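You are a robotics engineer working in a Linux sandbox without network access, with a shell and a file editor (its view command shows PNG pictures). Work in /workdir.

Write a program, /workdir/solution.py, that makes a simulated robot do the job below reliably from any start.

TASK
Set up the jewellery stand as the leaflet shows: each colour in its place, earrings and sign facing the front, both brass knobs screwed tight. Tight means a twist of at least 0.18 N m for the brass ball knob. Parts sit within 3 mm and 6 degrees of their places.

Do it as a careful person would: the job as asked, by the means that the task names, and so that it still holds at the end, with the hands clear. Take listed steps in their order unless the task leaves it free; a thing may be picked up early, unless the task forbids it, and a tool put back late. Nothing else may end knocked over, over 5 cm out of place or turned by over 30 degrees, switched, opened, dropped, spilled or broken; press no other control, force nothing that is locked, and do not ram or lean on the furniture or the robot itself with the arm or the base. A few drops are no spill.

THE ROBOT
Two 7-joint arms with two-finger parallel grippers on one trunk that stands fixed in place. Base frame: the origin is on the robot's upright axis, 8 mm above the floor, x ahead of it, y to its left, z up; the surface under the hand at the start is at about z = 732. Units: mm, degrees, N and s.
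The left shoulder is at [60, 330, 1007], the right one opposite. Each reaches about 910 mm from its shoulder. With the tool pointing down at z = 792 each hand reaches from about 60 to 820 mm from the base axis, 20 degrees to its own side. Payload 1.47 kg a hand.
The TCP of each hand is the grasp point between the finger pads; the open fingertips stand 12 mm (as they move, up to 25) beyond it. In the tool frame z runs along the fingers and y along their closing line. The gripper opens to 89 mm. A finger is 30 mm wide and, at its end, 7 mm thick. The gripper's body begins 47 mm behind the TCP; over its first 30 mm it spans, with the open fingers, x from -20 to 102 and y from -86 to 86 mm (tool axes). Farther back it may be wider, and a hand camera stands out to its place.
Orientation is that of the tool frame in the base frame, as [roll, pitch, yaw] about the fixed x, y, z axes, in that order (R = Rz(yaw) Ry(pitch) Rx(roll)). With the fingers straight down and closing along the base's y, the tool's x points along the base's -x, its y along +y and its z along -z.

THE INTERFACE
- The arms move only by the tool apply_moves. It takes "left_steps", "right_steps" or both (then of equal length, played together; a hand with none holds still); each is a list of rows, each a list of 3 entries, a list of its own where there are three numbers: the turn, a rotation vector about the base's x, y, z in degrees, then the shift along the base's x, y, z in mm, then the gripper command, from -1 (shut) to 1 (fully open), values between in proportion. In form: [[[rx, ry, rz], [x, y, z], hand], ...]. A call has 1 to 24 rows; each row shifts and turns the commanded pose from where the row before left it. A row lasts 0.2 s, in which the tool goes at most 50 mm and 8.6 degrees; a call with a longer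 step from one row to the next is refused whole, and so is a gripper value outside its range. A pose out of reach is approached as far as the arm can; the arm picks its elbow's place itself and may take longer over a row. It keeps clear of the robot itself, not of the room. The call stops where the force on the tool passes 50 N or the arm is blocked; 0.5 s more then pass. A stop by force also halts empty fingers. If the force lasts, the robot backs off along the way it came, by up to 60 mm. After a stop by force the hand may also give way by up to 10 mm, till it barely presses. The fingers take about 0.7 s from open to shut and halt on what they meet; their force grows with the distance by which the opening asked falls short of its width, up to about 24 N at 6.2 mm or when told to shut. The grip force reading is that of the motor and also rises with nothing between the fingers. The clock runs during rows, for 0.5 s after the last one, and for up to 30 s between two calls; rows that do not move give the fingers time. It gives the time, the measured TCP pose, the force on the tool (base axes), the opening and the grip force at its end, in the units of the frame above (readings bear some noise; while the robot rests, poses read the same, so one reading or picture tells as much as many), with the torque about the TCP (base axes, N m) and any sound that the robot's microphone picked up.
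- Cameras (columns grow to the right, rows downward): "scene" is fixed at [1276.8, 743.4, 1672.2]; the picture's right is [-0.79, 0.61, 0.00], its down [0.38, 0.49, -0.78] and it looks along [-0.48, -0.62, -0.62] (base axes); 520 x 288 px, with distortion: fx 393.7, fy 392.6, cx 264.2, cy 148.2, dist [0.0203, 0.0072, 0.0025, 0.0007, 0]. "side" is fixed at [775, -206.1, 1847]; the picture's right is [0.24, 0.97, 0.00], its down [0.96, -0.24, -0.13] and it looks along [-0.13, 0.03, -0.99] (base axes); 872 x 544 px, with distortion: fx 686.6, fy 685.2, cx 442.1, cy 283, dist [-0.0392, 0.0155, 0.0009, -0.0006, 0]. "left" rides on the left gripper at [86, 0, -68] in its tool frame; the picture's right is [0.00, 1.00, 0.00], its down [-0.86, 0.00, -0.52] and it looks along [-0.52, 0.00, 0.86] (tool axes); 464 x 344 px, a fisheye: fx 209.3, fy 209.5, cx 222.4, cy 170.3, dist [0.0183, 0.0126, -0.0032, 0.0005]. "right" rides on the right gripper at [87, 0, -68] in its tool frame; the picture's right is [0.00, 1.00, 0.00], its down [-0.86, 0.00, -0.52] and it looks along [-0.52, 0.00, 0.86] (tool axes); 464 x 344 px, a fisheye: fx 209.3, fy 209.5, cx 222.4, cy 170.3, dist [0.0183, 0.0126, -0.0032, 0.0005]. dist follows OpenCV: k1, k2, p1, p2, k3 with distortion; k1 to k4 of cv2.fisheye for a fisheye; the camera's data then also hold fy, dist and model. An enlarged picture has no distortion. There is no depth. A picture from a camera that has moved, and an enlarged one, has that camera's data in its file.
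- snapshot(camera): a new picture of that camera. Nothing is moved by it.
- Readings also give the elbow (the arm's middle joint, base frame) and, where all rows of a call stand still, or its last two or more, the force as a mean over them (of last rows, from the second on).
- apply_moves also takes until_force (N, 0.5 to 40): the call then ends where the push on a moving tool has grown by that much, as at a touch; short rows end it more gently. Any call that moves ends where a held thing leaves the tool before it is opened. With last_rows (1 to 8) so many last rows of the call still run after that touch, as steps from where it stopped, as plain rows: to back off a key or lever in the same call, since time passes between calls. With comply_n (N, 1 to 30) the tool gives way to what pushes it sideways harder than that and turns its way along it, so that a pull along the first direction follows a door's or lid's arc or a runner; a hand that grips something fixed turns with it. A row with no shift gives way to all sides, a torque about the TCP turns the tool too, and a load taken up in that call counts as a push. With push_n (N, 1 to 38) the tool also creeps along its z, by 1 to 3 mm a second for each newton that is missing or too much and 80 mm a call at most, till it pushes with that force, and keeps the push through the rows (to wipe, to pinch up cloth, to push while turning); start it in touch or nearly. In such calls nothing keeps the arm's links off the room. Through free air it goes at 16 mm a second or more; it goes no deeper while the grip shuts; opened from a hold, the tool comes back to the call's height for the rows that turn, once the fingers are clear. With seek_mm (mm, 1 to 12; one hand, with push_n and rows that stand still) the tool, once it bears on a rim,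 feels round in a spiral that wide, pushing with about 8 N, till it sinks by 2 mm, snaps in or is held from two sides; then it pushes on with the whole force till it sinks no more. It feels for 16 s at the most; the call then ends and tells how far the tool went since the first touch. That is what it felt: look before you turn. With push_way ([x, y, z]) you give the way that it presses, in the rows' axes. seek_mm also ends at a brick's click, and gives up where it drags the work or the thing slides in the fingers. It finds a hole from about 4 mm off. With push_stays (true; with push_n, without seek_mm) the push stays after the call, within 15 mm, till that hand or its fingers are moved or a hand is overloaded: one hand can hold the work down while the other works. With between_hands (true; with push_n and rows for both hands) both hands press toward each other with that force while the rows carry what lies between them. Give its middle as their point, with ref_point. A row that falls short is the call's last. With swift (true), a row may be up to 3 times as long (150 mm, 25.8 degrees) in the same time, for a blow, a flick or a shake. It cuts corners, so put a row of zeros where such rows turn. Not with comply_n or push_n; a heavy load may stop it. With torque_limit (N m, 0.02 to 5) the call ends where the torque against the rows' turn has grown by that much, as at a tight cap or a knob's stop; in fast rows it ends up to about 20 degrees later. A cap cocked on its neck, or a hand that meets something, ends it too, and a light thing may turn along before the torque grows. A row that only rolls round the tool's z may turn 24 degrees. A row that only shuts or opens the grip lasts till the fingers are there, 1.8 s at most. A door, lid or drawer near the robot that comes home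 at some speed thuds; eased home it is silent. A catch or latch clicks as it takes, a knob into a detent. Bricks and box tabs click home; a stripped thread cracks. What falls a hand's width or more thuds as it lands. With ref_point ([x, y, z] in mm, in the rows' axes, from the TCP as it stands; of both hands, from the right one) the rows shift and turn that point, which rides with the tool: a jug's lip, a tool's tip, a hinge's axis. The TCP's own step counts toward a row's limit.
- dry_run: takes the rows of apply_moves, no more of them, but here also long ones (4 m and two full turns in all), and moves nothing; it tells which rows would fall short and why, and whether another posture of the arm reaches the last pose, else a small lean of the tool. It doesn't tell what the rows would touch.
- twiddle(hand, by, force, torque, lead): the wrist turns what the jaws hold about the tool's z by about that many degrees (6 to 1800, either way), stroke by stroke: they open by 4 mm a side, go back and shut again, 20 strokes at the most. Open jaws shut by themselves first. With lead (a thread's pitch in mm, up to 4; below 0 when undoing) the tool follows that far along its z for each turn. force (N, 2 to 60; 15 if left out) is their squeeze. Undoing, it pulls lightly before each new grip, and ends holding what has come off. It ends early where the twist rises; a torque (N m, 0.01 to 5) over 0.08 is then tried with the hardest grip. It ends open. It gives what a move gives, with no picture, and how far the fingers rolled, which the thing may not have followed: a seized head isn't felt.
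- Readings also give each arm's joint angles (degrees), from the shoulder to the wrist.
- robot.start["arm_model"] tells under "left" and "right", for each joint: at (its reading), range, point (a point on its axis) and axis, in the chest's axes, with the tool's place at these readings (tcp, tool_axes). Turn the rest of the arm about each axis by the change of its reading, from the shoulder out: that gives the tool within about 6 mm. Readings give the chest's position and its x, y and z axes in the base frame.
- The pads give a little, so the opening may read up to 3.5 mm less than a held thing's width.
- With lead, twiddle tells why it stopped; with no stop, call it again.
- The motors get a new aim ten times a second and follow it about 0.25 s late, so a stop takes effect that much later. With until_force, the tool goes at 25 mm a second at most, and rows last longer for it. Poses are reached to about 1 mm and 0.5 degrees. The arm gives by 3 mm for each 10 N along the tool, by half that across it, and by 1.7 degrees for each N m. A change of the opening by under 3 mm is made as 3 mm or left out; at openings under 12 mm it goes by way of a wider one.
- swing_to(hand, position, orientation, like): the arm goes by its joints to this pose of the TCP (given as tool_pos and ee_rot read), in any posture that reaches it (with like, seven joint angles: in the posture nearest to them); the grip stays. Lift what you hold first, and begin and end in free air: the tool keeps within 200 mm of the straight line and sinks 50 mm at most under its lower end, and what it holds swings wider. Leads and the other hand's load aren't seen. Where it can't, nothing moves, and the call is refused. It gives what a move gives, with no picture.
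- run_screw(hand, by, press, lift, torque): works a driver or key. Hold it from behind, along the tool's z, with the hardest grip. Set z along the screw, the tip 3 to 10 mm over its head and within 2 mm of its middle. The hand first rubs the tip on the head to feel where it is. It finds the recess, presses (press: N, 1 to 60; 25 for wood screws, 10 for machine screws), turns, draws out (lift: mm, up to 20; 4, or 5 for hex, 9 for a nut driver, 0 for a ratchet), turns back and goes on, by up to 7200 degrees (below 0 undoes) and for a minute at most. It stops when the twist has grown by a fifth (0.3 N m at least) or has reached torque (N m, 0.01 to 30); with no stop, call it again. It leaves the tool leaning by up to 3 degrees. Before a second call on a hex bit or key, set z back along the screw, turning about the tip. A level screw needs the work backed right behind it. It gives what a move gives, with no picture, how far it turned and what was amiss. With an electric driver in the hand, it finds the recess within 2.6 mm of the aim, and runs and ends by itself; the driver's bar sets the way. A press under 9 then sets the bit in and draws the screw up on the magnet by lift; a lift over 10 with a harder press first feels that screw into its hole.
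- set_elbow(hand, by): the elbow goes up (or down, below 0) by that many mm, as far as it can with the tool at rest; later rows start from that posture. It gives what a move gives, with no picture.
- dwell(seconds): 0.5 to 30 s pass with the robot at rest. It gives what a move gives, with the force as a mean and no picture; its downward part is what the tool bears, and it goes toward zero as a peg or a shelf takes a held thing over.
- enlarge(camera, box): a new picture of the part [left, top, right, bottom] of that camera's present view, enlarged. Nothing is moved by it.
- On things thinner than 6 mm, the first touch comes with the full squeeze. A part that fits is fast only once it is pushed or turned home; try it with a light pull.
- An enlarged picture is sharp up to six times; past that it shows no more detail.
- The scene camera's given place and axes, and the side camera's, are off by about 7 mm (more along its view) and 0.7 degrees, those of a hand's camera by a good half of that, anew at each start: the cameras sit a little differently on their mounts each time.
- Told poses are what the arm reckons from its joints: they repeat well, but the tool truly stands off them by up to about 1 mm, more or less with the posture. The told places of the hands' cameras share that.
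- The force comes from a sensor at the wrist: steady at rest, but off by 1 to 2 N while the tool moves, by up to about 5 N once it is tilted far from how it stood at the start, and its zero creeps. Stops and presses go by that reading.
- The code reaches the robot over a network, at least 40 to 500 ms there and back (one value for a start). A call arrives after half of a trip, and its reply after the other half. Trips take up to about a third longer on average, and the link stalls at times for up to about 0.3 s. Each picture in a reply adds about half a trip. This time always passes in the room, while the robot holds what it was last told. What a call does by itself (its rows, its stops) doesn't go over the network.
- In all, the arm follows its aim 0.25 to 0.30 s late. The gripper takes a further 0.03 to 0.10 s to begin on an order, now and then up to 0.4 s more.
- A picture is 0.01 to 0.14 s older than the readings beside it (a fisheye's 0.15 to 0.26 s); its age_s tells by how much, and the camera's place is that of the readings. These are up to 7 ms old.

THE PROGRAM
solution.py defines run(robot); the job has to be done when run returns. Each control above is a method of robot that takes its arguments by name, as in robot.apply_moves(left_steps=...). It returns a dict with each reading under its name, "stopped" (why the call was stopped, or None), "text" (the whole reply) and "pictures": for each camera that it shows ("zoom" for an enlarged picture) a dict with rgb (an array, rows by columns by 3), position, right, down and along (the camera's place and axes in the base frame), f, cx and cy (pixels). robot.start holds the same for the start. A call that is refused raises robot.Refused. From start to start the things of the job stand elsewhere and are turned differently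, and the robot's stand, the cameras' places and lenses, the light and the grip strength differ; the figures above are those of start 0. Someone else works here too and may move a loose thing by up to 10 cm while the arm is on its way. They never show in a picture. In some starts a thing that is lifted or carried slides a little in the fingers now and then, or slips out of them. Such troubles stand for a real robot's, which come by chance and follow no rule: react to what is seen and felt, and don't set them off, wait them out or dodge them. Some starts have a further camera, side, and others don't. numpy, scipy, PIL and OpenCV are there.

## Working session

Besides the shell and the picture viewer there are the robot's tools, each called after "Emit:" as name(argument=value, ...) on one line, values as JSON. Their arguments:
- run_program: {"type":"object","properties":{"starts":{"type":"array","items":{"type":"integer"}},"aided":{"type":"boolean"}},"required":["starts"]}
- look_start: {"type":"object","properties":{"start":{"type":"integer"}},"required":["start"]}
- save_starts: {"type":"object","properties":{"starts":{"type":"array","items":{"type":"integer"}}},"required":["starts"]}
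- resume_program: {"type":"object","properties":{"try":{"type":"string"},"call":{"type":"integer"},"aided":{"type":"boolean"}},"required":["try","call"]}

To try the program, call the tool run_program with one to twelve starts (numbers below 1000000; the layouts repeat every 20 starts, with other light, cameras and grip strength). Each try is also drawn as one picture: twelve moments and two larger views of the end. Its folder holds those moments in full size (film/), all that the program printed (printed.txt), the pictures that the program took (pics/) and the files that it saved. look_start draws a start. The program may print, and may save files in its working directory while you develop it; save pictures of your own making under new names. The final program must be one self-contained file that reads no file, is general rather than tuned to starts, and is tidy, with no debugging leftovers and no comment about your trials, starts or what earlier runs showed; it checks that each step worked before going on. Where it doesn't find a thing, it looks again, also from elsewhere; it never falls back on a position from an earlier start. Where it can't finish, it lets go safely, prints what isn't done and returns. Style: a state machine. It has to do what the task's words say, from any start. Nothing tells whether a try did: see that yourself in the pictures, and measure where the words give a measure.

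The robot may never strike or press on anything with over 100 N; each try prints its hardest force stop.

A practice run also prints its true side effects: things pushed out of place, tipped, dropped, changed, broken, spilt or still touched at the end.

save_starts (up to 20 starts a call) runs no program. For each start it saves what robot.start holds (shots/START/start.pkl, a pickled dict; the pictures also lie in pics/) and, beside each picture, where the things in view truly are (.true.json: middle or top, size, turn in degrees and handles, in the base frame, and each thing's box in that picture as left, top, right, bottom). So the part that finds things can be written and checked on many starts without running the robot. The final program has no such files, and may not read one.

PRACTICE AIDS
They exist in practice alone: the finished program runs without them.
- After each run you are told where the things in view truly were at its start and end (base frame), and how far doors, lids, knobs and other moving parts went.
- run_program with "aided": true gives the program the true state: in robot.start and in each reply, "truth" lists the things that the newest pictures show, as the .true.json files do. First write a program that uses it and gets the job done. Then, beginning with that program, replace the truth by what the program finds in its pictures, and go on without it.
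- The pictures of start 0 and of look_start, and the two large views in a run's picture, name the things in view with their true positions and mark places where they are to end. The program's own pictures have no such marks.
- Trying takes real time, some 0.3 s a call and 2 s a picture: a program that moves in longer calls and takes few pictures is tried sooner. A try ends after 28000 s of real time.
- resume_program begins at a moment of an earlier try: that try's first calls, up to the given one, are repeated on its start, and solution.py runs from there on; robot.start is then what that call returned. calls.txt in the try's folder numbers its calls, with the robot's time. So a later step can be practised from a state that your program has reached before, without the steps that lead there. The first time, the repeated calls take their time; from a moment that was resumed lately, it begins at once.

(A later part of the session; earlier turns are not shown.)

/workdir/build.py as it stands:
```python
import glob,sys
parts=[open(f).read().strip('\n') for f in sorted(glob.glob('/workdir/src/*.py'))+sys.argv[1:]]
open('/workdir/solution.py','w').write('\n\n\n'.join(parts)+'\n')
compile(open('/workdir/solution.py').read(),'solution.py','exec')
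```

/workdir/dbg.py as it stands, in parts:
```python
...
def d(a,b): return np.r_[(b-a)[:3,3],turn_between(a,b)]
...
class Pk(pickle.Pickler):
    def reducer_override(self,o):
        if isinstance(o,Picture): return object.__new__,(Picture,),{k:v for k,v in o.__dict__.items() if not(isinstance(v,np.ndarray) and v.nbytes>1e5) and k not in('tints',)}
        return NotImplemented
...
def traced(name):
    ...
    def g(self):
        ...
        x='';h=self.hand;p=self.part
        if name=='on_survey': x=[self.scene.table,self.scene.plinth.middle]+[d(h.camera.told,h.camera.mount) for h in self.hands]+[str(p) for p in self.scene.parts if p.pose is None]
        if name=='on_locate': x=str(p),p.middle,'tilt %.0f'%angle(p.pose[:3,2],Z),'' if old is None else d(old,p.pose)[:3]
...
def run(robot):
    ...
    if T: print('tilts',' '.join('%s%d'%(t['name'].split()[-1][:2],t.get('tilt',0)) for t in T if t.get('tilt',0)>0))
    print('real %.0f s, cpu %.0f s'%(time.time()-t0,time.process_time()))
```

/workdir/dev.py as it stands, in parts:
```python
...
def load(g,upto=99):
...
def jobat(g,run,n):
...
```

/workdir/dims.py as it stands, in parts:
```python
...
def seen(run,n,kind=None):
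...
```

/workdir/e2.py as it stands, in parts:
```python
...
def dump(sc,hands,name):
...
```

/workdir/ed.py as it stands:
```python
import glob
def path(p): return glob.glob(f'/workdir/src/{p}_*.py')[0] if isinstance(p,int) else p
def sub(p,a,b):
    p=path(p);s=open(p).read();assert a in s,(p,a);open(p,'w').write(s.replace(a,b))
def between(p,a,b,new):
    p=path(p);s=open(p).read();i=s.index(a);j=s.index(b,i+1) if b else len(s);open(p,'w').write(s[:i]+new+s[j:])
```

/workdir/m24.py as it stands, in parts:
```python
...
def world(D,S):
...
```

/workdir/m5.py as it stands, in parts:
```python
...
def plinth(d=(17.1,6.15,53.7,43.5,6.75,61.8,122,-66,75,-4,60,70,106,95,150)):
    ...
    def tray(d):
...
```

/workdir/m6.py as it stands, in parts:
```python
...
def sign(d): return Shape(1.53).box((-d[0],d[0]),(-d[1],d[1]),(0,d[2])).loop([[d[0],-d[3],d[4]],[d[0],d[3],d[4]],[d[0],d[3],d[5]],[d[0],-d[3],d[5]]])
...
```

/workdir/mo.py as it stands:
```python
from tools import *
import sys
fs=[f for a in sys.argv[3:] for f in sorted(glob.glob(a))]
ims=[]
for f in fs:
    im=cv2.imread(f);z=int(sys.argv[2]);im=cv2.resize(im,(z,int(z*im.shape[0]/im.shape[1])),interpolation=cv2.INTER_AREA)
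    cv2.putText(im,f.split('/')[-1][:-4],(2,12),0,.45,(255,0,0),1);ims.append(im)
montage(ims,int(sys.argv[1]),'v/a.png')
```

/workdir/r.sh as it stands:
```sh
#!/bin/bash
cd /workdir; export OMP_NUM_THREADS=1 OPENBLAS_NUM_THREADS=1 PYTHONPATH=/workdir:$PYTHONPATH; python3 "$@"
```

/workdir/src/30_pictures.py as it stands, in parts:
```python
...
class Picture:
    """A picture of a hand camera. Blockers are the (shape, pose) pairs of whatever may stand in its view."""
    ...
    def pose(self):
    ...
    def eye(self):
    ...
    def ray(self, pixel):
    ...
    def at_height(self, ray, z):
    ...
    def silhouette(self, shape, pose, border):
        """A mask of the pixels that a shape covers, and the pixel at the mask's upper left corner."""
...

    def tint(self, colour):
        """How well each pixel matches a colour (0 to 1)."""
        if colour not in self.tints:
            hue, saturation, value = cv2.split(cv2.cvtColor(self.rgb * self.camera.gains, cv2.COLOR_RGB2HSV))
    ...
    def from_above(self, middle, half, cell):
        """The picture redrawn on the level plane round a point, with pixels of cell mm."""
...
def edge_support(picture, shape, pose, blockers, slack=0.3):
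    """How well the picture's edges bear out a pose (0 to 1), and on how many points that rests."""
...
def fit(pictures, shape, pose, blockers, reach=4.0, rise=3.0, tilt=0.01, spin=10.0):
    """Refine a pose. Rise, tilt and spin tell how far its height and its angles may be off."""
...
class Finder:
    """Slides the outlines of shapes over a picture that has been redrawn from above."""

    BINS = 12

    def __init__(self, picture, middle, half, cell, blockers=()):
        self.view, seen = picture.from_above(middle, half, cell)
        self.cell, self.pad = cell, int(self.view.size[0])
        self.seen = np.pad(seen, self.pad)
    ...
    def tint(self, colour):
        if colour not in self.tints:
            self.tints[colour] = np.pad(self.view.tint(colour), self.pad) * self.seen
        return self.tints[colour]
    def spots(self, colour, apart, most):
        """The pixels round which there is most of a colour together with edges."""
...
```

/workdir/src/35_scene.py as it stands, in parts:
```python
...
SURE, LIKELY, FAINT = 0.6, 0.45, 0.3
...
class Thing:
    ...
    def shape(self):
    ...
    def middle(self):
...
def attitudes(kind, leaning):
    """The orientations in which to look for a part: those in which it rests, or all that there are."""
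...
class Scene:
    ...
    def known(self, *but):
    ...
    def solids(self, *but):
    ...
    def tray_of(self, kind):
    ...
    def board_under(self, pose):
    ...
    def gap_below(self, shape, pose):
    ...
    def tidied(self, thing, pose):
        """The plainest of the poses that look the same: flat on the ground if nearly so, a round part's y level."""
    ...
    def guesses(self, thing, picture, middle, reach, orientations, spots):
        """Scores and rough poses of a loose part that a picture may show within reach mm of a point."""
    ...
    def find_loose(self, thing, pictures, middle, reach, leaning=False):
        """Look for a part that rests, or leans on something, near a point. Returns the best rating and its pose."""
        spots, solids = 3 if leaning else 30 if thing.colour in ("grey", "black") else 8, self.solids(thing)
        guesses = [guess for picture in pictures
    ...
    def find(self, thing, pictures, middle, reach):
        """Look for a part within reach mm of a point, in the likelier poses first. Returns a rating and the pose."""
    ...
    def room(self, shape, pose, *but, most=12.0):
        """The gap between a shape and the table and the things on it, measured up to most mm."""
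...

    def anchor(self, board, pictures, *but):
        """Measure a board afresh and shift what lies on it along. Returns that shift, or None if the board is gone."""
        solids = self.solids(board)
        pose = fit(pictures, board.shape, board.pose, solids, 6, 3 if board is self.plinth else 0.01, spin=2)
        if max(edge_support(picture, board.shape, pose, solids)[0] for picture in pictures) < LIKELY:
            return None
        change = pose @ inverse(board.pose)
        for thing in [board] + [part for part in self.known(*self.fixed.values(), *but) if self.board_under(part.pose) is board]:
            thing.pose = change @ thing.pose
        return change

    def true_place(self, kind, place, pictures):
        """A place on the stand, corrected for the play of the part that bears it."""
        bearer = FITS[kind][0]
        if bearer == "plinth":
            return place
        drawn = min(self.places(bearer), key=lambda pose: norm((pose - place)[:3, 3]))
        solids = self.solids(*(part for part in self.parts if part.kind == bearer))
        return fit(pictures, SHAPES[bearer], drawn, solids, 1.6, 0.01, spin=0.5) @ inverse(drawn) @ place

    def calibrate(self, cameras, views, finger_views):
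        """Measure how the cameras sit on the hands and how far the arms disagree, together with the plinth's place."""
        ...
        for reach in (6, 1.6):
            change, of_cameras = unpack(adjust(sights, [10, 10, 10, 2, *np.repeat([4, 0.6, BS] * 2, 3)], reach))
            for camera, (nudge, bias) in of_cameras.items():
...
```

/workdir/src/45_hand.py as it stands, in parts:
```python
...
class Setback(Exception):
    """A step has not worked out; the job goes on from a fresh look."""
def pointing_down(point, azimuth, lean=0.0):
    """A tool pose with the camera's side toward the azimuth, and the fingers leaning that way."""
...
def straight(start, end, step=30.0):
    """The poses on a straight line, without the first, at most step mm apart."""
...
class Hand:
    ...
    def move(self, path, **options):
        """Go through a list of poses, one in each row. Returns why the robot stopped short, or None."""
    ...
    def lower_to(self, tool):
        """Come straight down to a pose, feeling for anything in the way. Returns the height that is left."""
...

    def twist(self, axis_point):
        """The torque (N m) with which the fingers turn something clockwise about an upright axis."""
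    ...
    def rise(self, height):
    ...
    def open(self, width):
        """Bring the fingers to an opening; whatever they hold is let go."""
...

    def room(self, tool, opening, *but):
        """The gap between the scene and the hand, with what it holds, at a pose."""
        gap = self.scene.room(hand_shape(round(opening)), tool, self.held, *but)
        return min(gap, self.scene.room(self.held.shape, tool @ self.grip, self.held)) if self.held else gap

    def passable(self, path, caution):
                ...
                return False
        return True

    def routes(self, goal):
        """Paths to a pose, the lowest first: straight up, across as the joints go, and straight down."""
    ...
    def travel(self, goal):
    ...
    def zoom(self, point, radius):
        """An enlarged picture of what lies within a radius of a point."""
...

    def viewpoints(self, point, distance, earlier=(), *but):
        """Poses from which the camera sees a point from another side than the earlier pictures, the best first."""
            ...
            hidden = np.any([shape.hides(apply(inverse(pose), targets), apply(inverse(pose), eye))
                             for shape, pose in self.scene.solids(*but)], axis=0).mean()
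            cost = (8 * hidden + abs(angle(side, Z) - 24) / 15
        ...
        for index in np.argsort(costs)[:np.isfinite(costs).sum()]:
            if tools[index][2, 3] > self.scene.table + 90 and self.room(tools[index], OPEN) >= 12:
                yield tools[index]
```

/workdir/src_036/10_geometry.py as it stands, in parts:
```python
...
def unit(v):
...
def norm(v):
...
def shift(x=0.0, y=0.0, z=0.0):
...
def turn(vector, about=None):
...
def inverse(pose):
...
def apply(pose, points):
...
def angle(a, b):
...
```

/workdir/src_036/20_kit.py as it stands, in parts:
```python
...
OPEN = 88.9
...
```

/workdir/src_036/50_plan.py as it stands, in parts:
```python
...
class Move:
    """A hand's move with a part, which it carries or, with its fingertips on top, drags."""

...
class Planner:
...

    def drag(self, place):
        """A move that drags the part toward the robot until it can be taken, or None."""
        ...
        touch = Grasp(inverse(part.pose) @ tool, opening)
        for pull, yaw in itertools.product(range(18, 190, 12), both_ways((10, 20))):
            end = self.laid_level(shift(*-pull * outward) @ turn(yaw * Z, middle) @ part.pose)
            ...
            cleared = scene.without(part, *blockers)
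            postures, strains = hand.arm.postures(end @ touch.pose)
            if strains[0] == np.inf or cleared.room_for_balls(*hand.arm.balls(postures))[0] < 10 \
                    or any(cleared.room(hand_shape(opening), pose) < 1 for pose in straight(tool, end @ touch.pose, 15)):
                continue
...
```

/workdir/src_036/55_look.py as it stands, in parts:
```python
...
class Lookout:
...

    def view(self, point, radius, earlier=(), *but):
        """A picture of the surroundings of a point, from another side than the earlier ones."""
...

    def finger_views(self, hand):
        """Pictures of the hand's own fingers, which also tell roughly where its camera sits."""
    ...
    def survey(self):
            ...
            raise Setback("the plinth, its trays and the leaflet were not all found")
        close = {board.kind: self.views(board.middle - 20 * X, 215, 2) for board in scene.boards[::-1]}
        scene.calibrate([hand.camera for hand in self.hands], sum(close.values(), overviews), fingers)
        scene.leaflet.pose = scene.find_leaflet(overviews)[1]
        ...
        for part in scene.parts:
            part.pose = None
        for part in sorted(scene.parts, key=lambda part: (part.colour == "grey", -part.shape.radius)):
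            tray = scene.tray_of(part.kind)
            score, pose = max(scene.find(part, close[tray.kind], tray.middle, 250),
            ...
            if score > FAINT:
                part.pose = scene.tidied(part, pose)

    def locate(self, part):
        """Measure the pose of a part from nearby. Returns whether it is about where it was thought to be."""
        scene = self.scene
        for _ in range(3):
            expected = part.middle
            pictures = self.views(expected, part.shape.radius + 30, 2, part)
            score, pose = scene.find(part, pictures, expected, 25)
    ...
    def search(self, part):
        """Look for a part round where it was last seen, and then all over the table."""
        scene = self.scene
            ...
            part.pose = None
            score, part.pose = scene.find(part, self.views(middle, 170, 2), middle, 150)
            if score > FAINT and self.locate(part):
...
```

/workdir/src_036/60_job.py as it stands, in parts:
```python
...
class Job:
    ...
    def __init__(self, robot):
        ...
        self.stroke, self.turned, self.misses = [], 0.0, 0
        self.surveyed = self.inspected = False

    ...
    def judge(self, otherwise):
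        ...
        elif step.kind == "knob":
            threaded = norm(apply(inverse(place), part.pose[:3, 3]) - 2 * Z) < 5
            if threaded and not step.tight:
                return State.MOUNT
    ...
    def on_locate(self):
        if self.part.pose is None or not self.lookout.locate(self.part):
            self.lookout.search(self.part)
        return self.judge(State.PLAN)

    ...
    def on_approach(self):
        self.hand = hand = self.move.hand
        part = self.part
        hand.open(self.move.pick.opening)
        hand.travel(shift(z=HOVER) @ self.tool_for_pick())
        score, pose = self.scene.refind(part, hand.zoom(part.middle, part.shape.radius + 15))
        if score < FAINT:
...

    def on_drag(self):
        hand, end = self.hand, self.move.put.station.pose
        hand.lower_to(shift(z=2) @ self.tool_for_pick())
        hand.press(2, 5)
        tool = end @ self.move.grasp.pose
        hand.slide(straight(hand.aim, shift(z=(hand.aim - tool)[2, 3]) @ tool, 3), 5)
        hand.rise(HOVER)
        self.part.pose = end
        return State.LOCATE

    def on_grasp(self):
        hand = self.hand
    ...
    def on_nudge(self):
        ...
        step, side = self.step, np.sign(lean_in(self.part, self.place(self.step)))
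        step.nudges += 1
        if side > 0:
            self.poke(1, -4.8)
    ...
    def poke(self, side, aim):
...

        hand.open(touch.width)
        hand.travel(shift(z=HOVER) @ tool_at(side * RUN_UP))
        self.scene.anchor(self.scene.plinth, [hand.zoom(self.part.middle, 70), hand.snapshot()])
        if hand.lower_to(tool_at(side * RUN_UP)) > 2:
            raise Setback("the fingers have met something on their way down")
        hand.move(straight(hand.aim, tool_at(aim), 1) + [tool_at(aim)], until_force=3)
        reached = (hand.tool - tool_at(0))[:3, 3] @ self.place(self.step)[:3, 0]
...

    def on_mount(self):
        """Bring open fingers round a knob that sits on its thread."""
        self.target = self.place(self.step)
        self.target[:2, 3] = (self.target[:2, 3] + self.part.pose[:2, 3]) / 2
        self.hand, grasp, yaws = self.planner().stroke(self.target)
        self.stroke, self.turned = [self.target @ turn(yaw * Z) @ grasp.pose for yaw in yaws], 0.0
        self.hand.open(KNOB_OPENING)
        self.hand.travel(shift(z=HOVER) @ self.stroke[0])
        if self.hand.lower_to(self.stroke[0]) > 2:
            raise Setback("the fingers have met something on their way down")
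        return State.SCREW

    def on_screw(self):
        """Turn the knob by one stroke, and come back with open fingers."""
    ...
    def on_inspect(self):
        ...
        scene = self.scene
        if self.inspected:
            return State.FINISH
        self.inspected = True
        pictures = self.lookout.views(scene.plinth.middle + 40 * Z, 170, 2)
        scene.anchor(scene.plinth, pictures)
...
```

```bash
cd /workdir && cat > /tmp/e.py <<'E'
from ed import *
sub(35,'[4, 0.6, BS]','[4, 0.6, 1]')
between(55,'    def view(self','    def finger_views','''    def view(self, point, radius, earlier, of, by):
        hands = sorted(self.nearest_hands(point), key=lambda hand: hand is not by)
        for hand, farther in itertools.product(hands, (0, 80)):
            viewpoints = hand.viewpoints(point, max(230, 1.7 * radius) + farther, earlier, of)
            if any(map(hand.try_travel, itertools.islice(viewpoints, 0, 30, 10))):
                hand.open(OPEN)
                return hand.zoom(point, radius)
        raise Setback("no camera gets a view of the place")

    def views(self, point, radius, of=None, by=None):
        """Pictures from two sides of what is round a point: of a certain part, and by a certain hand if it can."""
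        first = self.view(point, radius, [], of, by)
        return [first, self.view(point, radius, [first], of, by)]

''')
sub(55,'''        close = {board.kind: self.views(board.middle - 20 * X, 215, 2) for board in scene.boards[::-1]}
''','''        close = {tray.kind: self.views(tray.middle - 20 * X, 215) for tray in scene.boards[1:]}
        close["plinth"] = [view for hand in self.hands for view in self.views(scene.plinth.middle - 20 * X, 200, by=hand)]
''')
sub(55,'self.views(expected, part.shape.radius + 30, 2, part)','self.views(expected, part.shape.radius + 30, of=part)')
sub(55,'self.views(middle, 170, 2)','self.views(middle, 170)')
sub(60,'40 * Z, 170, 2)','40 * Z, 170)')
sub(45,'def viewpoints(self, point, distance, earlier=(), *but):','def viewpoints(self, point, distance, earlier, part):')
sub(45,'for shape, pose in self.scene.solids(*but)], axis=0)','for shape, pose in self.scene.solids(part)], axis=0)')
sub(45,'and self.room(tools[index], OPEN) >= 12:','and self.sweep_room(tools[index], 0, OPEN) >= 12:')
sub(45,'''    def room(self, tool, opening, *but):
        """The gap between the scene and the hand, with what it holds, at a pose."""
        gap = self.scene.room(hand_shape(round(opening)), tool, self.held, *but)
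        return min(gap, self.scene.room(self.held.shape, tool @ self.grip, self.held)) if self.held else gap
''','''    def room(self, tool, opening):
        """The gap between the scene and the hand, with what it holds, at a pose."""
        gap = self.scene.room(hand_shape(round(opening)), tool, self.held)
        return min(gap, self.scene.room(self.held.shape, tool @ self.grip, self.held)) if self.held else gap

    def sweep_room(self, tool, *openings):
        """The same, at its least, while the fingers go from one opening to another."""
        return min(self.room(tool, opening) for opening in np.linspace(*openings, 5))

    def hover(self, tool, opening):
        """Set the fingers, where they can sweep nothing along, and go to above a pose."""
        height = next(z for z in itertools.count(0, 15) if self.sweep_room(shift(z=z) @ self.tool, self.opening, opening) > 3)
        if height:
            self.rise(height)
        self.open(opening)
        self.travel(shift(z=HOVER) @ tool)
''')
sub(60,'''        hand.open(self.move.pick.opening)
        hand.travel(shift(z=HOVER) @ self.tool_for_pick())
''','''        hand.hover(self.tool_for_pick(), self.move.pick.opening)
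''')
sub(60,'''        hand.open(touch.width)
        hand.travel(shift(z=HOVER) @ tool_at(side * RUN_UP))
''','''        hand.hover(tool_at(side * RUN_UP), touch.width)
''')
sub('dbg.py',"[d(h.camera.told,h.camera.mount) for h in self.hands]","[np.r_[d(h.camera.told,h.camera.mount),h.camera.bias] for h in self.hands]")
sub('dbg.py',"print('real %.0f s, cpu %.0f s'%(time.time()-t0,time.process_time()))","import resource;print('real %.0f s, cpu %.0f s, %d MB'%(time.time()-t0,time.process_time(),resource.getrusage(0).ru_maxrss/1024))")
E
PYTHONPATH=. python3 /tmp/e.py; cat > m25.py <<'E'
from dev import *
load(globals())
job,pics=jobat(globals(),'036_start74',52)
class Pk(pickle.Pickler):
    def persistent_id(self,o): return o.__name__ if isinstance(o,type) and globals().get(o.__name__) is o else None
import io
def sz(o):
    b=io.BytesIO();Pk(b).dump(o);return len(b.getvalue())
print({k:sz(v) for k,v in job.hands[0].link.readings.items() if sz(v)>1e4},{k:sz(v) for k,v in job.hands[0].camera.wide.__dict__.items()})
E
./r.sh m25.py; rm -f runs/035_*/j*.pkl runs/036_start7[359]/j*.pkl
```

```text
{} {'camera': 4323176, 'opening': 21, 'aim': 278, 'tool': 278, 'blockers': 12173, 'shot': 479469, 'size': 164, 'slopes': 3831002, 'grain': 21}
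```

```bash
cd /workdir && sed -i "s/k not in('tints',)/k not in('tints','slopes')/" dbg.py && echo 'STOP=lambda job,name:name=="locate"' > x.py && python3 build.py dbg.py x.py
```

```text
(no output)
```

Emit:
run_program(starts=[78,61,73,65], aided=true)

```text
start 78: the program ran to its end; ended at 90 s after 44 calls; force stops 0; side effects: none; picture: runs/037_start78/film.png
truly, at the start (base frame, mm): cream display plinth middle [694.0, -108.0, 756.0], turned 86.0 degrees; square brass post middle [578.0, -561.0, 803.0], turned 86.0 degrees; square brass post middle [582.0, -501.0, 803.0], turned 86.0 degrees; walnut bridge middle [715.0, -456.0, 774.0], turned 86.0 degrees; grey ring cone middle [586.0, -278.0, 771.0], turned 94.0 degrees; wide gold ring middle [687.0, 175.0, 764.0], turned 86.0 degrees; pink earring card middle [635.0, 315.0, 781.0], turned 86.0 degrees; green brooch pad middle [764.0, 217.0, 772.0], turned 86.0 degrees; grey ring cone middle [591.0, -387.0, 778.0], turned 86.0 degrees; wide red ring middle [691.0, 227.0, 764.0], turned 86.0 degrees; blue earring card middle [621.0, 140.0, 781.0], turned 86.0 degrees; purple brooch pad middle [771.0, 302.0, 772.0], turned 86.0 degrees; grey ring cone middle [529.0, -566.0, 771.0], turned -164.0 degrees; wide teal ring middle [683.0, 123.0, 764.0], turned 86.0 degrees; yellow earring card middle [628.0, 227.0, 781.0], turned 86.0 degrees; orange brooch pad middle [758.0, 132.0, 772.0], turned 86.0 degrees
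truly, at the end (base frame, mm): cream display plinth middle [694.0, -108.0, 756.0], turned 86.0 degrees; square brass post middle [578.0, -561.0, 803.0], turned 86.0 degrees; square brass post middle [582.0, -501.0, 803.0], turned 86.0 degrees; walnut bridge middle [715.0, -456.0, 774.0], turned 86.0 degrees; grey ring cone middle [586.0, -278.0, 771.0], turned 94.0 degrees; wide gold ring middle [687.0, 175.0, 764.0], turned 86.0 degrees; pink earring card middle [635.0, 315.0, 781.0], turned 86.0 degrees; green brooch pad middle [764.0, 217.0, 772.0], turned 86.0 degrees; grey ring cone middle [591.0, -387.0, 778.0], turned 86.0 degrees; wide red ring middle [691.0, 227.0, 764.0], turned 86.0 degrees; blue earring card middle [621.0, 140.0, 781.0], turned 86.0 degrees; purple brooch pad middle [771.0, 302.0, 772.0], turned 86.0 degrees; grey ring cone middle [529.0, -566.0, 771.0], turned -164.0 degrees; wide teal ring middle [683.0, 123.0, 764.0], turned 86.0 degrees; yellow earring card middle [628.0, 227.0, 781.0], turned 86.0 degrees; orange brooch pad middle [758.0, 132.0, 772.0], turned 86.0 degrees
tilts ca1 ca1 ca1
real 176 s, cpu 57 s, 610 MB

start 61: the program ran to its end; ended at 91 s after 44 calls; force stops 0; side effects: none; picture: runs/037_start61/film.png
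truly, at the start (base frame, mm): cream display plinth middle [709.0, 45.0, 746.0], turned 101.0 degrees; square brass post middle [718.0, -400.0, 793.0], turned 98.0 degrees; square brass post middle [709.0, -341.0, 793.0], turned 98.0 degrees; walnut bridge middle [829.0, -268.0, 764.0], turned 98.0 degrees; grey ring cone middle [795.0, -442.0, 761.0], turned 161.0 degrees; wide gold ring middle [656.0, 339.0, 755.0], turned 98.0 degrees; pink earring card middle [574.0, 464.0, 771.0], turned 98.0 degrees; green brooch pad middle [722.0, 397.0, 762.0], turned 98.0 degrees; grey ring cone middle [603.0, -321.0, 745.0], turned -78.0 degrees; wide red ring middle [656.0, 378.0, 755.0], turned 32.0 degrees; blue earring card middle [599.0, 290.0, 771.0], turned 98.0 degrees; purple brooch pad middle [710.0, 481.0, 762.0], turned 98.0 degrees; grey ring cone middle [635.0, -224.0, 761.0], turned -97.0 degrees; wide teal ring middle [650.0, 236.0, 746.0], turned 1.0 degrees; yellow earring card middle [587.0, 377.0, 771.0], turned 98.0 degrees; orange brooch pad middle [734.0, 313.0, 762.0], turned 98.0 degrees
truly, at the end (base frame, mm): cream display plinth middle [709.0, 45.0, 746.0], turned 101.0 degrees; square brass post middle [718.0, -400.0, 793.0], turned 98.0 degrees; square brass post middle [709.0, -341.0, 793.0], turned 98.0 degrees; walnut bridge middle [829.0, -268.0, 764.0], turned 98.0 degrees; grey ring cone middle [795.0, -442.0, 761.0], turned 161.0 degrees; wide gold ring middle [656.0, 339.0, 755.0], turned 98.0 degrees; pink earring card middle [574.0, 464.0, 771.0], turned 98.0 degrees; green brooch pad middle [722.0, 397.0, 762.0], turned 98.0 degrees; grey ring cone middle [603.0, -321.0, 745.0], turned -78.0 degrees; wide red ring middle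 [656.0, 378.0, 755.0], turned 32.0 degrees; blue earring card middle [599.0, 290.0, 771.0], turned 98.0 degrees; purple brooch pad middle [710.0, 481.0, 762.0], turned 98.0 degrees; grey ring cone middle [635.0, -224.0, 761.0], turned -97.0 degrees; wide teal ring middle [650.0, 236.0, 746.0], turned 1.0 degrees; yellow earring card middle [587.0, 377.0, 771.0], turned 98.0 degrees; orange brooch pad middle [734.0, 313.0, 762.0], turned 98.0 degrees
tilts ca1 co106 ca1 ri90 ca1
real 187 s, cpu 62 s, 610 MB

start 73: the program ran to its end; ended at 108 s after 45 calls; force stops 0; side effects: none; picture: runs/037_start73/film.png
truly, at the start (base frame, mm): cream display plinth middle [696.0, 158.0, 759.0], turned 98.0 degrees; square brass post middle [681.0, -309.0, 806.0], turned 98.0 degrees; square brass post middle [672.0, -249.0, 806.0], turned 98.0 degrees; walnut bridge middle [792.0, -177.0, 777.0], turned 98.0 degrees; grey ring cone middle [718.0, -358.0, 774.0], turned -139.0 degrees; wide gold ring middle [614.0, 440.0, 768.0], turned -16.0 degrees; pink earring card middle [547.0, 559.0, 784.0], turned 98.0 degrees; green brooch pad middle [695.0, 491.0, 775.0], turned 98.0 degrees; grey ring cone middle [624.0, -287.0, 774.0], turned -149.0 degrees; wide red ring middle [621.0, 485.0, 768.0], turned 98.0 degrees; blue earring card middle [572.0, 385.0, 784.0], turned 98.0 degrees; purple brooch pad middle [717.0, 551.0, 775.0], turned -90.0 degrees; grey ring cone middle [648.0, -30.0, 774.0], turned 158.0 degrees; wide teal ring middle [639.0, 357.0, 768.0], turned -17.0 degrees; yellow earring card middle [559.0, 472.0, 784.0], turned 98.0 degrees; orange brooch pad middle [707.0, 407.0, 775.0], turned 98.0 degrees
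truly, at the end (base frame, mm): cream display plinth middle [696.0, 158.0, 759.0], turned 98.0 degrees; square brass post middle [681.0, -309.0, 806.0], turned 98.0 degrees; square brass post middle [672.0, -249.0, 806.0], turned 98.0 degrees; walnut bridge middle [792.0, -177.0, 777.0], turned 98.0 degrees; grey ring cone middle [718.0, -358.0, 774.0], turned -139.0 degrees; wide gold ring middle [614.0, 440.0, 768.0], turned -16.0 degrees; pink earring card middle [547.0, 559.0, 784.0], turned 98.0 degrees; green brooch pad middle [695.0, 491.0, 775.0], turned 98.0 degrees; grey ring cone middle [624.0, -287.0, 774.0], turned -149.0 degrees; wide red ring middle [621.0, 485.0, 768.0], turned 98.0 degrees; blue earring card middle [572.0, 385.0, 784.0], turned 98.0 degrees; purple brooch pad middle [717.0, 551.0, 775.0], turned -90.0 degrees; grey ring cone middle [648.0, -30.0, 774.0], turned 158.0 degrees; wide teal ring middle [639.0, 357.0, 768.0], turned -17.0 degrees; yellow earring card middle [559.0, 472.0, 784.0], turned 98.0 degrees; orange brooch pad middle [707.0, 407.0, 775.0], turned 98.0 degrees
tilts ca1 ca1 ca1
real 191 s, cpu 63 s, 609 MB

start 65: the program ran to its end; ended at 86 s after 44 calls; force stops 0; side effects: none; picture: runs/037_start65/film.png
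truly, at the start (base frame, mm): cream display plinth middle [654.0, -16.0, 746.0], turned 82.0 degrees; square brass post middle [595.0, -472.0, 792.0], turned 90.0 degrees; square brass post middle [595.0, -412.0, 792.0], turned 90.0 degrees; walnut bridge middle [724.0, -357.0, 764.0], turned 90.0 degrees; grey ring cone middle [612.0, -563.0, 744.0], turned 178.0 degrees; wide gold ring middle [671.0, 277.0, 754.0], turned 86.0 degrees; pink earring card middle [619.0, 418.0, 771.0], turned 86.0 degrees; green brooch pad middle [744.0, 339.0, 761.0], turned -176.0 degrees; grey ring cone middle [510.0, -449.0, 744.0], turned -103.0 degrees; wide red ring middle [675.0, 329.0, 754.0], turned 86.0 degrees; blue earring card middle [606.0, 242.0, 771.0], turned 86.0 degrees; purple brooch pad middle [756.0, 404.0, 761.0], turned 86.0 degrees; grey ring cone middle [523.0, -262.0, 760.0], turned 42.0 degrees; wide teal ring middle [667.0, 225.0, 754.0], turned 86.0 degrees; yellow earring card middle [613.0, 330.0, 771.0], turned 86.0 degrees; orange brooch pad middle [742.0, 235.0, 761.0], turned 86.0 degrees
truly, at the end (base frame, mm): cream display plinth middle [654.0, -16.0, 746.0], turned 82.0 degrees; square brass post middle [595.0, -472.0, 792.0], turned 90.0 degrees; square brass post middle [595.0, -412.0, 792.0], turned 90.0 degrees; walnut bridge middle [724.0, -357.0, 764.0], turned 90.0 degrees; grey ring cone middle [612.0, -563.0, 744.0], turned 178.0 degrees; wide gold ring middle [671.0, 277.0, 754.0], turned 86.0 degrees; pink earring card middle [619.0, 418.0, 771.0], turned 86.0 degrees; green brooch pad middle [744.0, 339.0, 761.0], turned -176.0 degrees; grey ring cone middle [510.0, -449.0, 744.0], turned -103.0 degrees; wide red ring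 middle [675.0, 329.0, 754.0], turned 86.0 degrees; blue earring card middle [606.0, 242.0, 771.0], turned 86.0 degrees; purple brooch pad middle [756.0, 404.0, 761.0], turned 86.0 degrees; grey ring cone middle [523.0, -262.0, 760.0], turned 42.0 degrees; wide teal ring middle [667.0, 225.0, 754.0], turned 86.0 degrees; yellow earring card middle [613.0, 330.0, 771.0], turned 86.0 degrees; orange brooch pad middle [742.0, 235.0, 761.0], turned 86.0 degrees
tilts co106 ca1 co106 ca1 ca1
real 189 s, cpu 66 s, 609 MB
```

```bash
cd /workdir && cat > /tmp/e.py <<'E'
from ed import *
between(30,'    BINS = 12\n','    def tint(self, colour):\n        if colour not in self.tints:\n            self.tints[colour] = np.pad','''    BINS, PAD = 12, 140

    def __init__(self, picture, middle, half, cell, blockers=()):
        self.view, self.seen = picture.from_above(middle, half, cell)
        for shape, pose in blockers:
            mask, corner = self.view.silhouette(shape, pose, 0)
            self.seen *= 1 - cv2.warpAffine(mask, np.c_[np.eye(2), corner], self.seen.shape)
        (slope_u, slope_v), layers = self.view.slopes, []
        faint = 2.5 * self.view.grain + 0.02 * norm(self.view.rgb)
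        for phase in np.arange(self.BINS) * np.pi / self.BINS:
            cosine, sine = np.float32([np.cos(phase), np.sin(phase)])
            across, along = norm(slope_u * cosine + slope_v * sine), norm(slope_v * cosine - slope_u * sine)
            clear = cv2.GaussianBlur((across > 2.8 * along) * across ** 2 / (across ** 2 + faint ** 2), (0, 0), 0.6)
            layers.append(np.pad(np.float32(clear * self.seen), self.PAD))
        self.edges = np.array(layers)
        self.edges -= cv2.blur(self.edges.mean(0), (15, 15))
        self.cell, self.tints = cell, {}

''')
sub(30,'np.pad(self.view.tint(colour), self.pad) * self.seen','np.pad(self.view.tint(colour) * self.seen, self.PAD)')
sub(30,'self.pad','self.PAD')
E
PYTHONPATH=. python3 /tmp/e.py; head -qn1 runs/037*/log.txt | cut -c16-; cat > m26.py <<'E'
from m24 import *
import resource
for s in (78,61,73,65):
    D=pickle.load(open(f'data/anch_{s}.pk','rb'))
    for mode in(0,1):
        job,pics=jobat(globals(),f'037_start{s}',1);sc=job.scene;cams={h.side:h.camera for h in job.hands}
        if mode:
            pics=list(pics.values());fv=[pics[i] for i in(0,1,4,5)];sc.calibrate(list(cams.values()),pics[8:],fv)
        P=sc.plinth.pose;o=[cams['left'].bias-cams['right'].bias]
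        for sd in('left','right'):
            v=[]
            for n,side,w,shots,S in [a for a in D['anch'] if a[1]==sd][:12:2]:
                s2=world(D,S);ps=[Picture(x,cams[sd],w) for x in shots]
                v.append(d(P,fit(ps,SHAPES['plinth'],P,s2.solids(s2.plinth),6,3,spin=2))[:3])
            o+=[sd,np.median(v,0),'%.1f'%norm(np.std(v,0))]
        print(s,sc.plinth.middle,*o,flush=True)
print(resource.getrusage(0).ru_maxrss/1024)
for part in sc.parts:
    tray=sc.tray_of(part.kind);t0=time.time()
    s,p=sc.find(part,pics[8:10] if tray is sc.boards[1] else pics[10:12],tray.middle,250);print(part.kind,'%.2f %.1f %.0fs %d;'%(s,norm((p-part.pose)[:3,3]),time.time()-t0,resource.getrusage(0).ru_maxrss/1024),end=' ')
E
./r.sh m26.py
```

```text
 733.9081148255736 [708.6  45.4 745.9] [-4.6  0.6  3.5 -0.1 -0.4 -0.2  0.7  0.   0.5] [ 3.7 -1.1 -4.6 -0.5 -0.   0.6 -0.7  0.  -0.6] 61s
 733.8614092491923 [653.8 -15.9 745.9] [-3.   0.4  6.3 -0.3 -0.   0.1 -0.  -0.3  0.4] [-1.3  3.9  0.4  0.5  0.1  0.2  0.   0.2 -0.4] grey cone 66s
 747.8967020089564 [695.  157.9 759.9] [-3.9  1.9  3.4  0.2 -0.1  0.2 -0.1  0.6 -0.3] [-0.6 -1.5 -5.4 -0.  -0.2 -0.1  0.1 -0.6  0.3] 63s
 743.9738553382165 [ 693. -107.  756.] [ 1.2  0.9  1.5  0.2 -0.1 -0.2  0.2  0.9  1.6] [  3.7  -3.5 -10.8   0.   -0.2  -0.3  -0.2  -0.9  -1.6] 57s
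78 [ 693. -107.  756.] [0.5 1.7 3.2] left [ 0.4  0.1 -0.4] 0.4 right [ 0.   0.3 -0.6] 0.4
78 [ 693.2 -106.8  756.2] [-0.   2.7  3.1] left [ 0.2  0.2 -0.5] 0.5 right [-0.2 -0.3 -0.8] 0.4
61 [708.6  45.4 745.9] [ 1.4 -0.   1.1] left [ 0.7  0.7 -0. ] 0.4 right [0.2 0.3 0.4] 0.5
61 [709.3  45.8 746.3] [ 0.3 -0.2  0.7] left [ 0.  -0.2 -0.6] 0.5 right [0.1 0.1 0.1] 0.5
73 [695.  157.9 759.9] [-0.2  1.1 -0.6] left [0.3 0.1 0.1] 0.2 right [ 0.   0.6 -0. ] 0.5
73 [695.2 158.2 760.1] [-0.4  1.  -0.5] left [ 0.1 -0.3 -0.1] 0.3 right [ 0.1  0.2 -0.2] 0.4
65 [653.8 -15.9 745.9] [-0.1 -0.5  0.8] left [ 0.3  0.3 -0.5] 0.4 right [ 0.1  0.4 -0.4] 0.6
65 [654.  -15.9 745.8] [-0.  -0.3  0.6] left [ 0.2  0.3 -0.6] 0.4 right [-0.   0.4 -0.3] 0.6
434.3515625
post 0.78 0.3 0s 435; post 0.70 0.3 0s 435; bridge 0.70 0.3 0s 435; knob 0.73 0.7 2s 439; knob 0.71 1.2 2s 439; cone 0.64 0.6 4s 439; cone 0.56 0.9 6s 439; Traceback (most recent call last):
  File "/workdir/m26.py", line 20, in <module>
    s,p=sc.find(part,pics[8:10] if tray is sc.boards[1] else pics[10:12],tray.middle,250);print(part.kind,'%.2f %.1f %.0fs %d;'%(s,norm((p-part.pose)[:3,3]),time.time()-t0,resource.getrusage(0).ru_maxrss/1024),end=' ')
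                                                                                                                                         ~^~~~~~~~~~
TypeError: unsupported operand type(s) for -: 'float' and 'NoneType'
```

```bash
cd /workdir && python3 mo.py 2 464 runs/037_start65/o002[6-9]* runs/037_start65/o0030*
```

```text
(no output)
```

View /workdir/v/a.png

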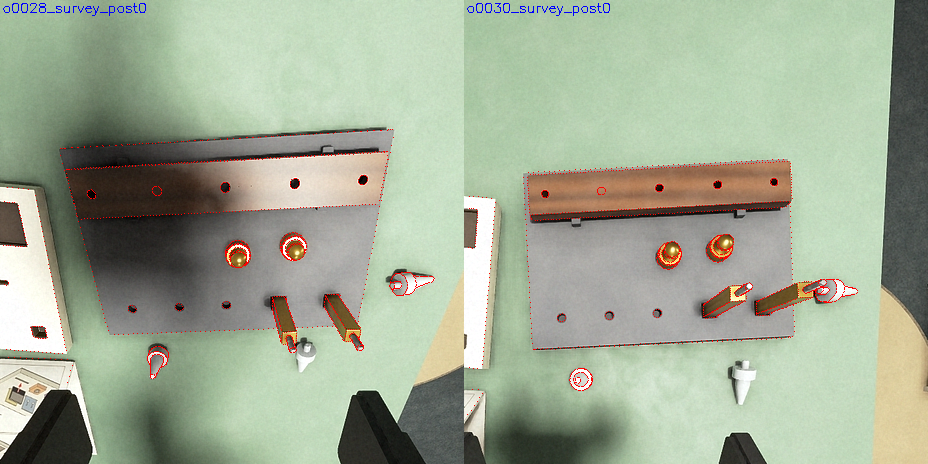

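```bash
cd /workdir && cat > m27.py <<'E'
from dev import *
load(globals())
job,pics=jobat(globals(),'037_start65',1);sc=job.scene;t=[p for p in sc.parts if p.pose is None][0];tray=sc.boards[1]
true=np.array([510,-449,744.])
for p in (pics[28],pics[30]):
    mid=np.array([*tray.middle[:2],sc.table+TRAY_TOP]);near=max(18,.8*t.shape.radius)
    F=Finder(p,mid,250+t.shape.radius,1.0,sc.solids(t,*sc.boards))
    sp=F.spots('grey',near,200);ds=[norm((p.at_height(F.view.ray(q),mid[2]+5)-true)[:2]) for q in sp]
    print(len(sp),[(i,round(x)) for i,x in enumerate(ds) if x<35])
    for n in(30,60):
        g=sc.guesses(t,p,tray.middle,250,attitudes('cone',False),n);print([(round(s,2),round(norm(apply(q,t.shape.middle)-true))) for s,q in g][:10])
E
./r.sh m27.py
```

```text
135 [(45, 12), (84, 9), (102, 32)]
[(0.5, 304), (0.48, 300), (0.48, 343), (0.47, 335), (0.46, 317), (0.45, 309), (0.44, 306), (0.44, 326)]
[(0.54, 1), (0.5, 304), (0.48, 300), (0.48, 343), (0.47, 335), (0.47, 327), (0.46, 317), (0.45, 309)]
99 [(36, 11), (38, 12)]
[(0.56, 340), (0.53, 343), (0.49, 337), (0.49, 320), (0.45, 311), (0.45, 330), (0.44, 301), (0.44, 309)]
[(0.57, 1), (0.56, 340), (0.53, 343), (0.49, 337), (0.49, 320), (0.45, 311), (0.45, 330), (0.45, 330)]
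```

```bash
cd /workdir && cat > /tmp/e.py <<'E'
from ed import *
sub(35,'3 if leaning else 30 if','3 if leaning else 70 if')
sub(55,'''                part.pose = scene.tidied(part, pose)

    def locate''','''                part.pose = scene.tidied(part, pose)
        for part in scene.parts:
            if part.pose is None:
                self.search(part)

    def locate''')
sub(55,'''        """Look for a part round where it was last seen, and then all over the table."""''','''        """Look for a part round where it was last seen, and then all over the table. Returns whether it is found."""''')
sub(55,'''                return
        part.pose = None
        raise Setback(f"the {part} is nowhere to be seen")''','''                return True
        part.pose = None
        return False''')
sub(60,'''        if self.part.pose is None or not self.lookout.locate(self.part):
            self.lookout.search(self.part)
''','''        part = self.part
        if not (part.pose is not None and self.lookout.locate(part) or self.lookout.search(part)):
            raise Setback(f"the {part} is nowhere to be seen")
''')
between(50,'    def drag(self','        for pull, yaw in','''    def hook(self):
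        """The hand, and the touch, with which two fingertips come down behind the part; or None."""
        scene, part, middle = self.scene, self.part, self.part.middle
        hand = min(self.hands, key=lambda one: norm(middle - one.arm.shoulder))
        axes = [X] if self.kind == "bridge" else np.eye(3)
        outward = unit([1, 1, 0] * max((sign * part.pose[:3, :3] @ axis for axis in axes for sign in (1, -1)),
                                       key=lambda way: way[:2] @ (middle - hand.arm.shoulder)[:2]))
        heights = apply(part.pose, part.shape.cloud)[:, 2]
        spot = np.array([*middle[:2], max(heights.max() - 8, heights.min() + 1)])
        opening = round(min(60, 0.8 * part.shape.radius))
        fingers = hand_shape(opening)
        for lean in range(0, 60, 4):
            tool = pointing_down(spot, heading(outward), lean)
            tool = shift(z=spot[2] - apply(tool, fingers.cloud)[:, 2].min()) @ tool
            while gap_between((fingers, tool), (part.shape, part.pose), 2) < 2:
                tool = shift(*outward) @ tool
            if (hand.arm.postures([tool, shift(z=HOVER) @ tool])[1] < np.inf).all():
                return (hand, tool, opening, outward) if scene.room(fingers, tool, part) > 0 else None
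        return None

    def drag(self, place):
        """A move that pulls the part toward the robot until it can be taken, or None."""
        scene, part, drags = self.scene, self.part, []
        hook = self.kind not in ("knob", "cone") and abs(scene.gap_below(part.shape, part.pose)) < 2 and self.hook()
        if not hook:
            return None
        hand, tool, opening, outward = hook
        touch = Grasp(inverse(part.pose) @ tool, opening)
''')
sub(50,'or any(cleared.room(hand_shape(opening), pose) < 1 for pose in straight(tool, end @ touch.pose, 15)):','or any(cleared.room(hand_shape(opening), pose) < 0 for pose in straight(tool, level, 15)):')
sub(50,'''            postures, strains = hand.arm.postures(end @ touch.pose)
''','''            level = shift(z=(part.pose - end)[2, 3]) @ end @ touch.pose
            postures, strains = hand.arm.postures(level)
''')
sub(50,'which it carries or, with its fingertips on top, drags.','which it carries or, with its fingertips behind it, drags.')
between(60,'    def on_drag','    def on_grasp','''    def on_drag(self):
        hand, end = self.hand, self.move.put.station.pose
        hand.descend(self.tool_for_pick())
        tool = end @ self.move.grasp.pose
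        hand.move(straight(hand.aim, shift(z=(hand.aim - tool)[2, 3]) @ tool, 4), until_force=8)
        hand.rise(HOVER)
        self.part.pose = end
        return State.LOCATE

''')
sub(45,'''    def twist(self''','''    def descend(self, tool):
        if self.lower_to(tool) > 2:
            raise Setback("the fingers have met something on their way down")

    def twist(self''')
sub(60,'''        if hand.lower_to(tool_at(side * RUN_UP)) > 2:
            raise Setback("the fingers have met something on their way down")
''','''        hand.descend(tool_at(side * RUN_UP))
''')
between(60,'    def on_mount','    def on_screw','''    def on_mount(self):
        """Bring open fingers round a knob that sits on its thread."""
        self.target = self.place(self.step)
        self.target[:2, 3] = (self.target[:2, 3] + self.part.pose[:2, 3]) / 2
        self.hand, grasp, yaws = self.planner().stroke(self.target)
        self.stroke, self.turned = [self.target @ turn(yaw * Z) @ grasp.pose for yaw in yaws], 0.0
        self.hand.hover(self.stroke[0], KNOB_OPENING)
        self.hand.descend(self.stroke[0])
        return State.SCREW

''')
sub(60,'''            threaded = norm(apply(inverse(place), part.pose[:3, 3]) - 2 * Z) < 5
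''','''            miss = apply(inverse(place), part.pose[:3, 3])
            threaded = norm(miss[:2]) < 5 and abs(miss[2]) < 7
''')
between(35,'    def anchor','    def true_place','''    def anchor(self, board, pictures, *but):
        """Measure a board afresh and shift what lies on it along. Returns that shift, or None if the board is gone."""
        solids, rise = self.solids(board), 1 if board is self.plinth else 0.01
        guess = shift(z=self.table - board.pose[2, 3]) @ board.pose

        def supports(pose):
            return [edge_support(picture, board.shape, pose, solids)[0] for picture in pictures]

        pose = max((fit(pictures, board.shape, guess, solids, reach, rise, spin=2) for reach in (1.6, 6)),
                   key=lambda pose: sum(supports(pose)))
        if max(supports(pose)) < LIKELY:
            return None
        change = pose @ inverse(board.pose)
        load = [part for part in self.known(*self.fixed.values(), *but) if self.board_under(part.pose) is board]
        for thing in (board, *load):
            thing.pose = change @ thing.pose
        return change

''')
sub(60,'self.surveyed = self.inspected = False','self.surveyed = self.inspected = self.nudged = False')
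sub(60,'''        step.nudges += 1
''','''        step.nudges, self.nudged = step.nudges + 1, True
''')
sub(60,'''        if self.inspected:
            return State.FINISH
        self.inspected = True
''','''        if self.inspected and not self.nudged:
            return State.FINISH
        self.inspected, self.nudged = True, False
''')
E
PYTHONPATH=. python3 /tmp/e.py; cat > m28.py <<'E'
from m24 import *
D=pickle.load(open('data/anch_78.pk','rb'))
job,pics=jobat(globals(),'037_start78',1);sc=job.scene;cams={h.side:h.camera for h in job.hands};P=sc.plinth.pose;cur=P
o=[]
for n,side,w,shots,S in D['anch'][-12:]:
    s2=world(D,S);s2.table=sc.table;ch=cur@inverse(s2.plinth.pose)
    for t in s2.known():
        if s2.board_under(t.pose) is s2.plinth and t is not s2.plinth: t.pose=ch@t.pose
    s2.plinth.pose=cur
    s2.anchor(s2.plinth,[Picture(x,cams[side],w) for x in shots]);cur=s2.plinth.pose;o+=[n,d(P,cur)[:3]]
print(*o)
for run,n in(('036_start74',127),('036_start74',144),('036_start74',193)):
    job,_=jobat(globals(),run,n);t0=time.time()
    for h in job.hands: h.camera.bias=np.zeros(3)
    m=job.planner().drag(job.place(job.step));T=job.part.pose@m.grasp.pose
    print(job.part.middle,m.put.station.pose[:3,3],angle(T[:3,2],-Z),T[:3,3],time.time()-t0)
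E
./r.sh m28.py; echo 'STOP=lambda job,name:name=="locate" and job.step.kind=="knob" and not job.step.keep_off' > x.py && python3 build.py dbg.py x.py
```

```text
874 [-0.3  0.6 -0.8] 912 [ 0.4  0.4 -0.6] 931 [ 0.5  0.  -0.5] 963 [ 0.3  0.2 -0.4] 970 [-0.1 -0.1 -1.2] 984 [ 0.1  0.4 -0.3] 992 [ 0.   0.2 -1. ] 1006 [-0.1  0.3 -0.6] 1014 [-0.3  0.8 -0.2] 1023 [-0.   0.4 -0.9] 1031 [ 0.   1.  -0.3] 1039 [-0.3  0.8 -1.5]Traceback (most recent call last):
  File "/workdir/m28.py", line 15, in <module>
    m=job.planner().drag(job.place(job.step));T=job.part.pose@m.grasp.pose
                                                              ^^^^^^^
AttributeError: 'NoneType' object has no attribute 'grasp'
```

```bash
cd /workdir && cat > m28.py <<'E'
from m24 import *
job,_=jobat(globals(),'036_start74',127)
for h in job.hands: h.camera.bias=np.zeros(3)
sc=job.scene;part=job.part;hand=job.hands[1];outward=part.pose[:3,0]*np.sign(part.pose[0,0]);fingers=hand_shape(60)
for depth in (3,5,8):
  for lean in range(36,70,4):
    spot=part.middle+(6-depth)*Z
    tool = pointing_down(spot, heading(outward), lean)
    tool = shift(z=spot[2] - apply(tool, fingers.cloud)[:, 2].min()) @ tool
    while gap_between((fingers, tool), (part.shape, part.pose), 2) < 2: tool = shift(*outward) @ tool
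    q,s=hand.arm.postures([tool,shift(z=20)@tool, shift(z=HOVER) @ tool])
    print(depth,lean,s,norm(hand.arm.forward(q)[1][:,4]-hand.arm.shoulder),q[0],'%.1f'%sc.room(fingers,tool,part))
E
./r.sh m28.py
```

```text
3 36 [inf inf inf] [639.2 639.2 639.2] [15.1 95.3  0.   3.   0.5 45.7 -1. ] 12.0
3 40 [inf inf inf] [642.2 639.2 648.9] [15.1 94.9  0.   6.3  0.7 38.8 -1.1] 12.0
3 44 [inf inf inf] [648.9 645.4 648.9] [15.1 86.6  0.  24.3  1.1 25.1 -1.5] 12.0
3 48 [inf inf inf] [647.2 644.3 641.6] [15.2 84.3  0.  31.4  1.7 16.3 -2.1] 12.0
3 52 [inf inf inf] [642.2 638.8 635.4] [15.3 81.6  0.  39.4  3.2  7.  -3.5] 12.0
3 56 [inf inf inf] [640.1 636.2 632.1] [15.8 81.9  0.  41.8  7.2  0.3 -7.2] 12.0
3 60 [inf inf inf] [640.  633.3 625.7] [ 11.6  83.3   0.   42.  -30.4  -5.5  28. ] 12.0
3 64 [inf inf inf] [642.6 637.4 631.9] [ 13.6  86.7   0.   38.9 -12.1  -9.8  10.9] 12.0
3 68 [inf inf inf] [634.6 629.  622.8] [ 14.5  84.    0.   47.1  -3.8 -19.1   3.1] 12.0
5 36 [inf inf inf] [639.2 639.2 639.2] [15.1 95.5  0.   3.   0.5 45.6 -1. ] 12.0
5 40 [inf inf inf] [642.6 641.3 639.2] [15.1 94.7  0.   6.9  0.7 38.4 -1.1] 12.0
5 44 [inf inf inf] [637.5 648.5 648.8] [15.2 75.8  0.  44.5  1.4 15.7 -1.8] 12.0
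5 48 [inf inf inf] [648.9 646.5 643.8] [15.2 88.3  0.  24.3  1.5 19.4 -1.9] 12.0
5 52 [inf inf 3.6] [645.5 642.1 638.6] [15.3 84.3  0.  34.7  2.7  9.1 -3. ] 12.0
5 56 [inf inf inf] [644.4 640.4 636.2] [15.5 84.9  0.  36.5  5.1  2.6 -5.3] 12.0
5 60 [inf inf inf] [644.  640.1 629.7] [ 17.   86.    0.   37.1  17.8  -3.2 -17.2] 12.0
5 64 [inf inf inf] [645.1 641.3 635.6] [ 13.1  88.7   0.   35.3 -16.   -8.3  14.7] 12.0
5 68 [inf inf inf] [641.  635.3 629.1] [ 14.4  87.3   0.   40.9  -4.8 -16.3   4.1] 12.0
8 36 [inf inf inf] [639.2 639.2 639.2] [15.1 95.7  0.   3.   0.5 45.4 -0.9] 12.0
8 40 [inf inf inf] [642.5 641.2 639.2] [15.1 95.1  0.   6.7  0.7 38.3 -1.1] 12.0
8 44 [inf inf inf] [648.9 648.5 648.7] [15.1 87.6  0.  23.   1.  25.4 -1.4] 12.0
8 48 [inf inf inf] [639.2 648.8 648. ] [ 15.1 101.5   0.    3.    0.9  30.3  -1.2] 12.0
8 52 [inf inf inf] [648.9 647.5 643.9] [15.2 90.7  0.  23.   1.9 14.2 -2.3] 12.0
8 56 [inf inf inf] [647.9 643.9 639.6] [15.4 88.9  0.  29.4  3.7  5.7 -3.9] 12.0
8 60 [inf inf inf] [648.9 645.1 640.3] [15.6 93.2  0.  24.5  5.3  2.3 -5.4] 12.0
8 64 [inf inf inf] [641.8 646.9 642.2] [ 15.4  86.5   0.   39.9   3.9 -10.4  -4.1] 12.0
8 68 [inf inf inf] [647.8 641.9 635.7] [ 13.9  93.4   0.   29.7  -9.4 -11.3   8.5] 12.0
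```

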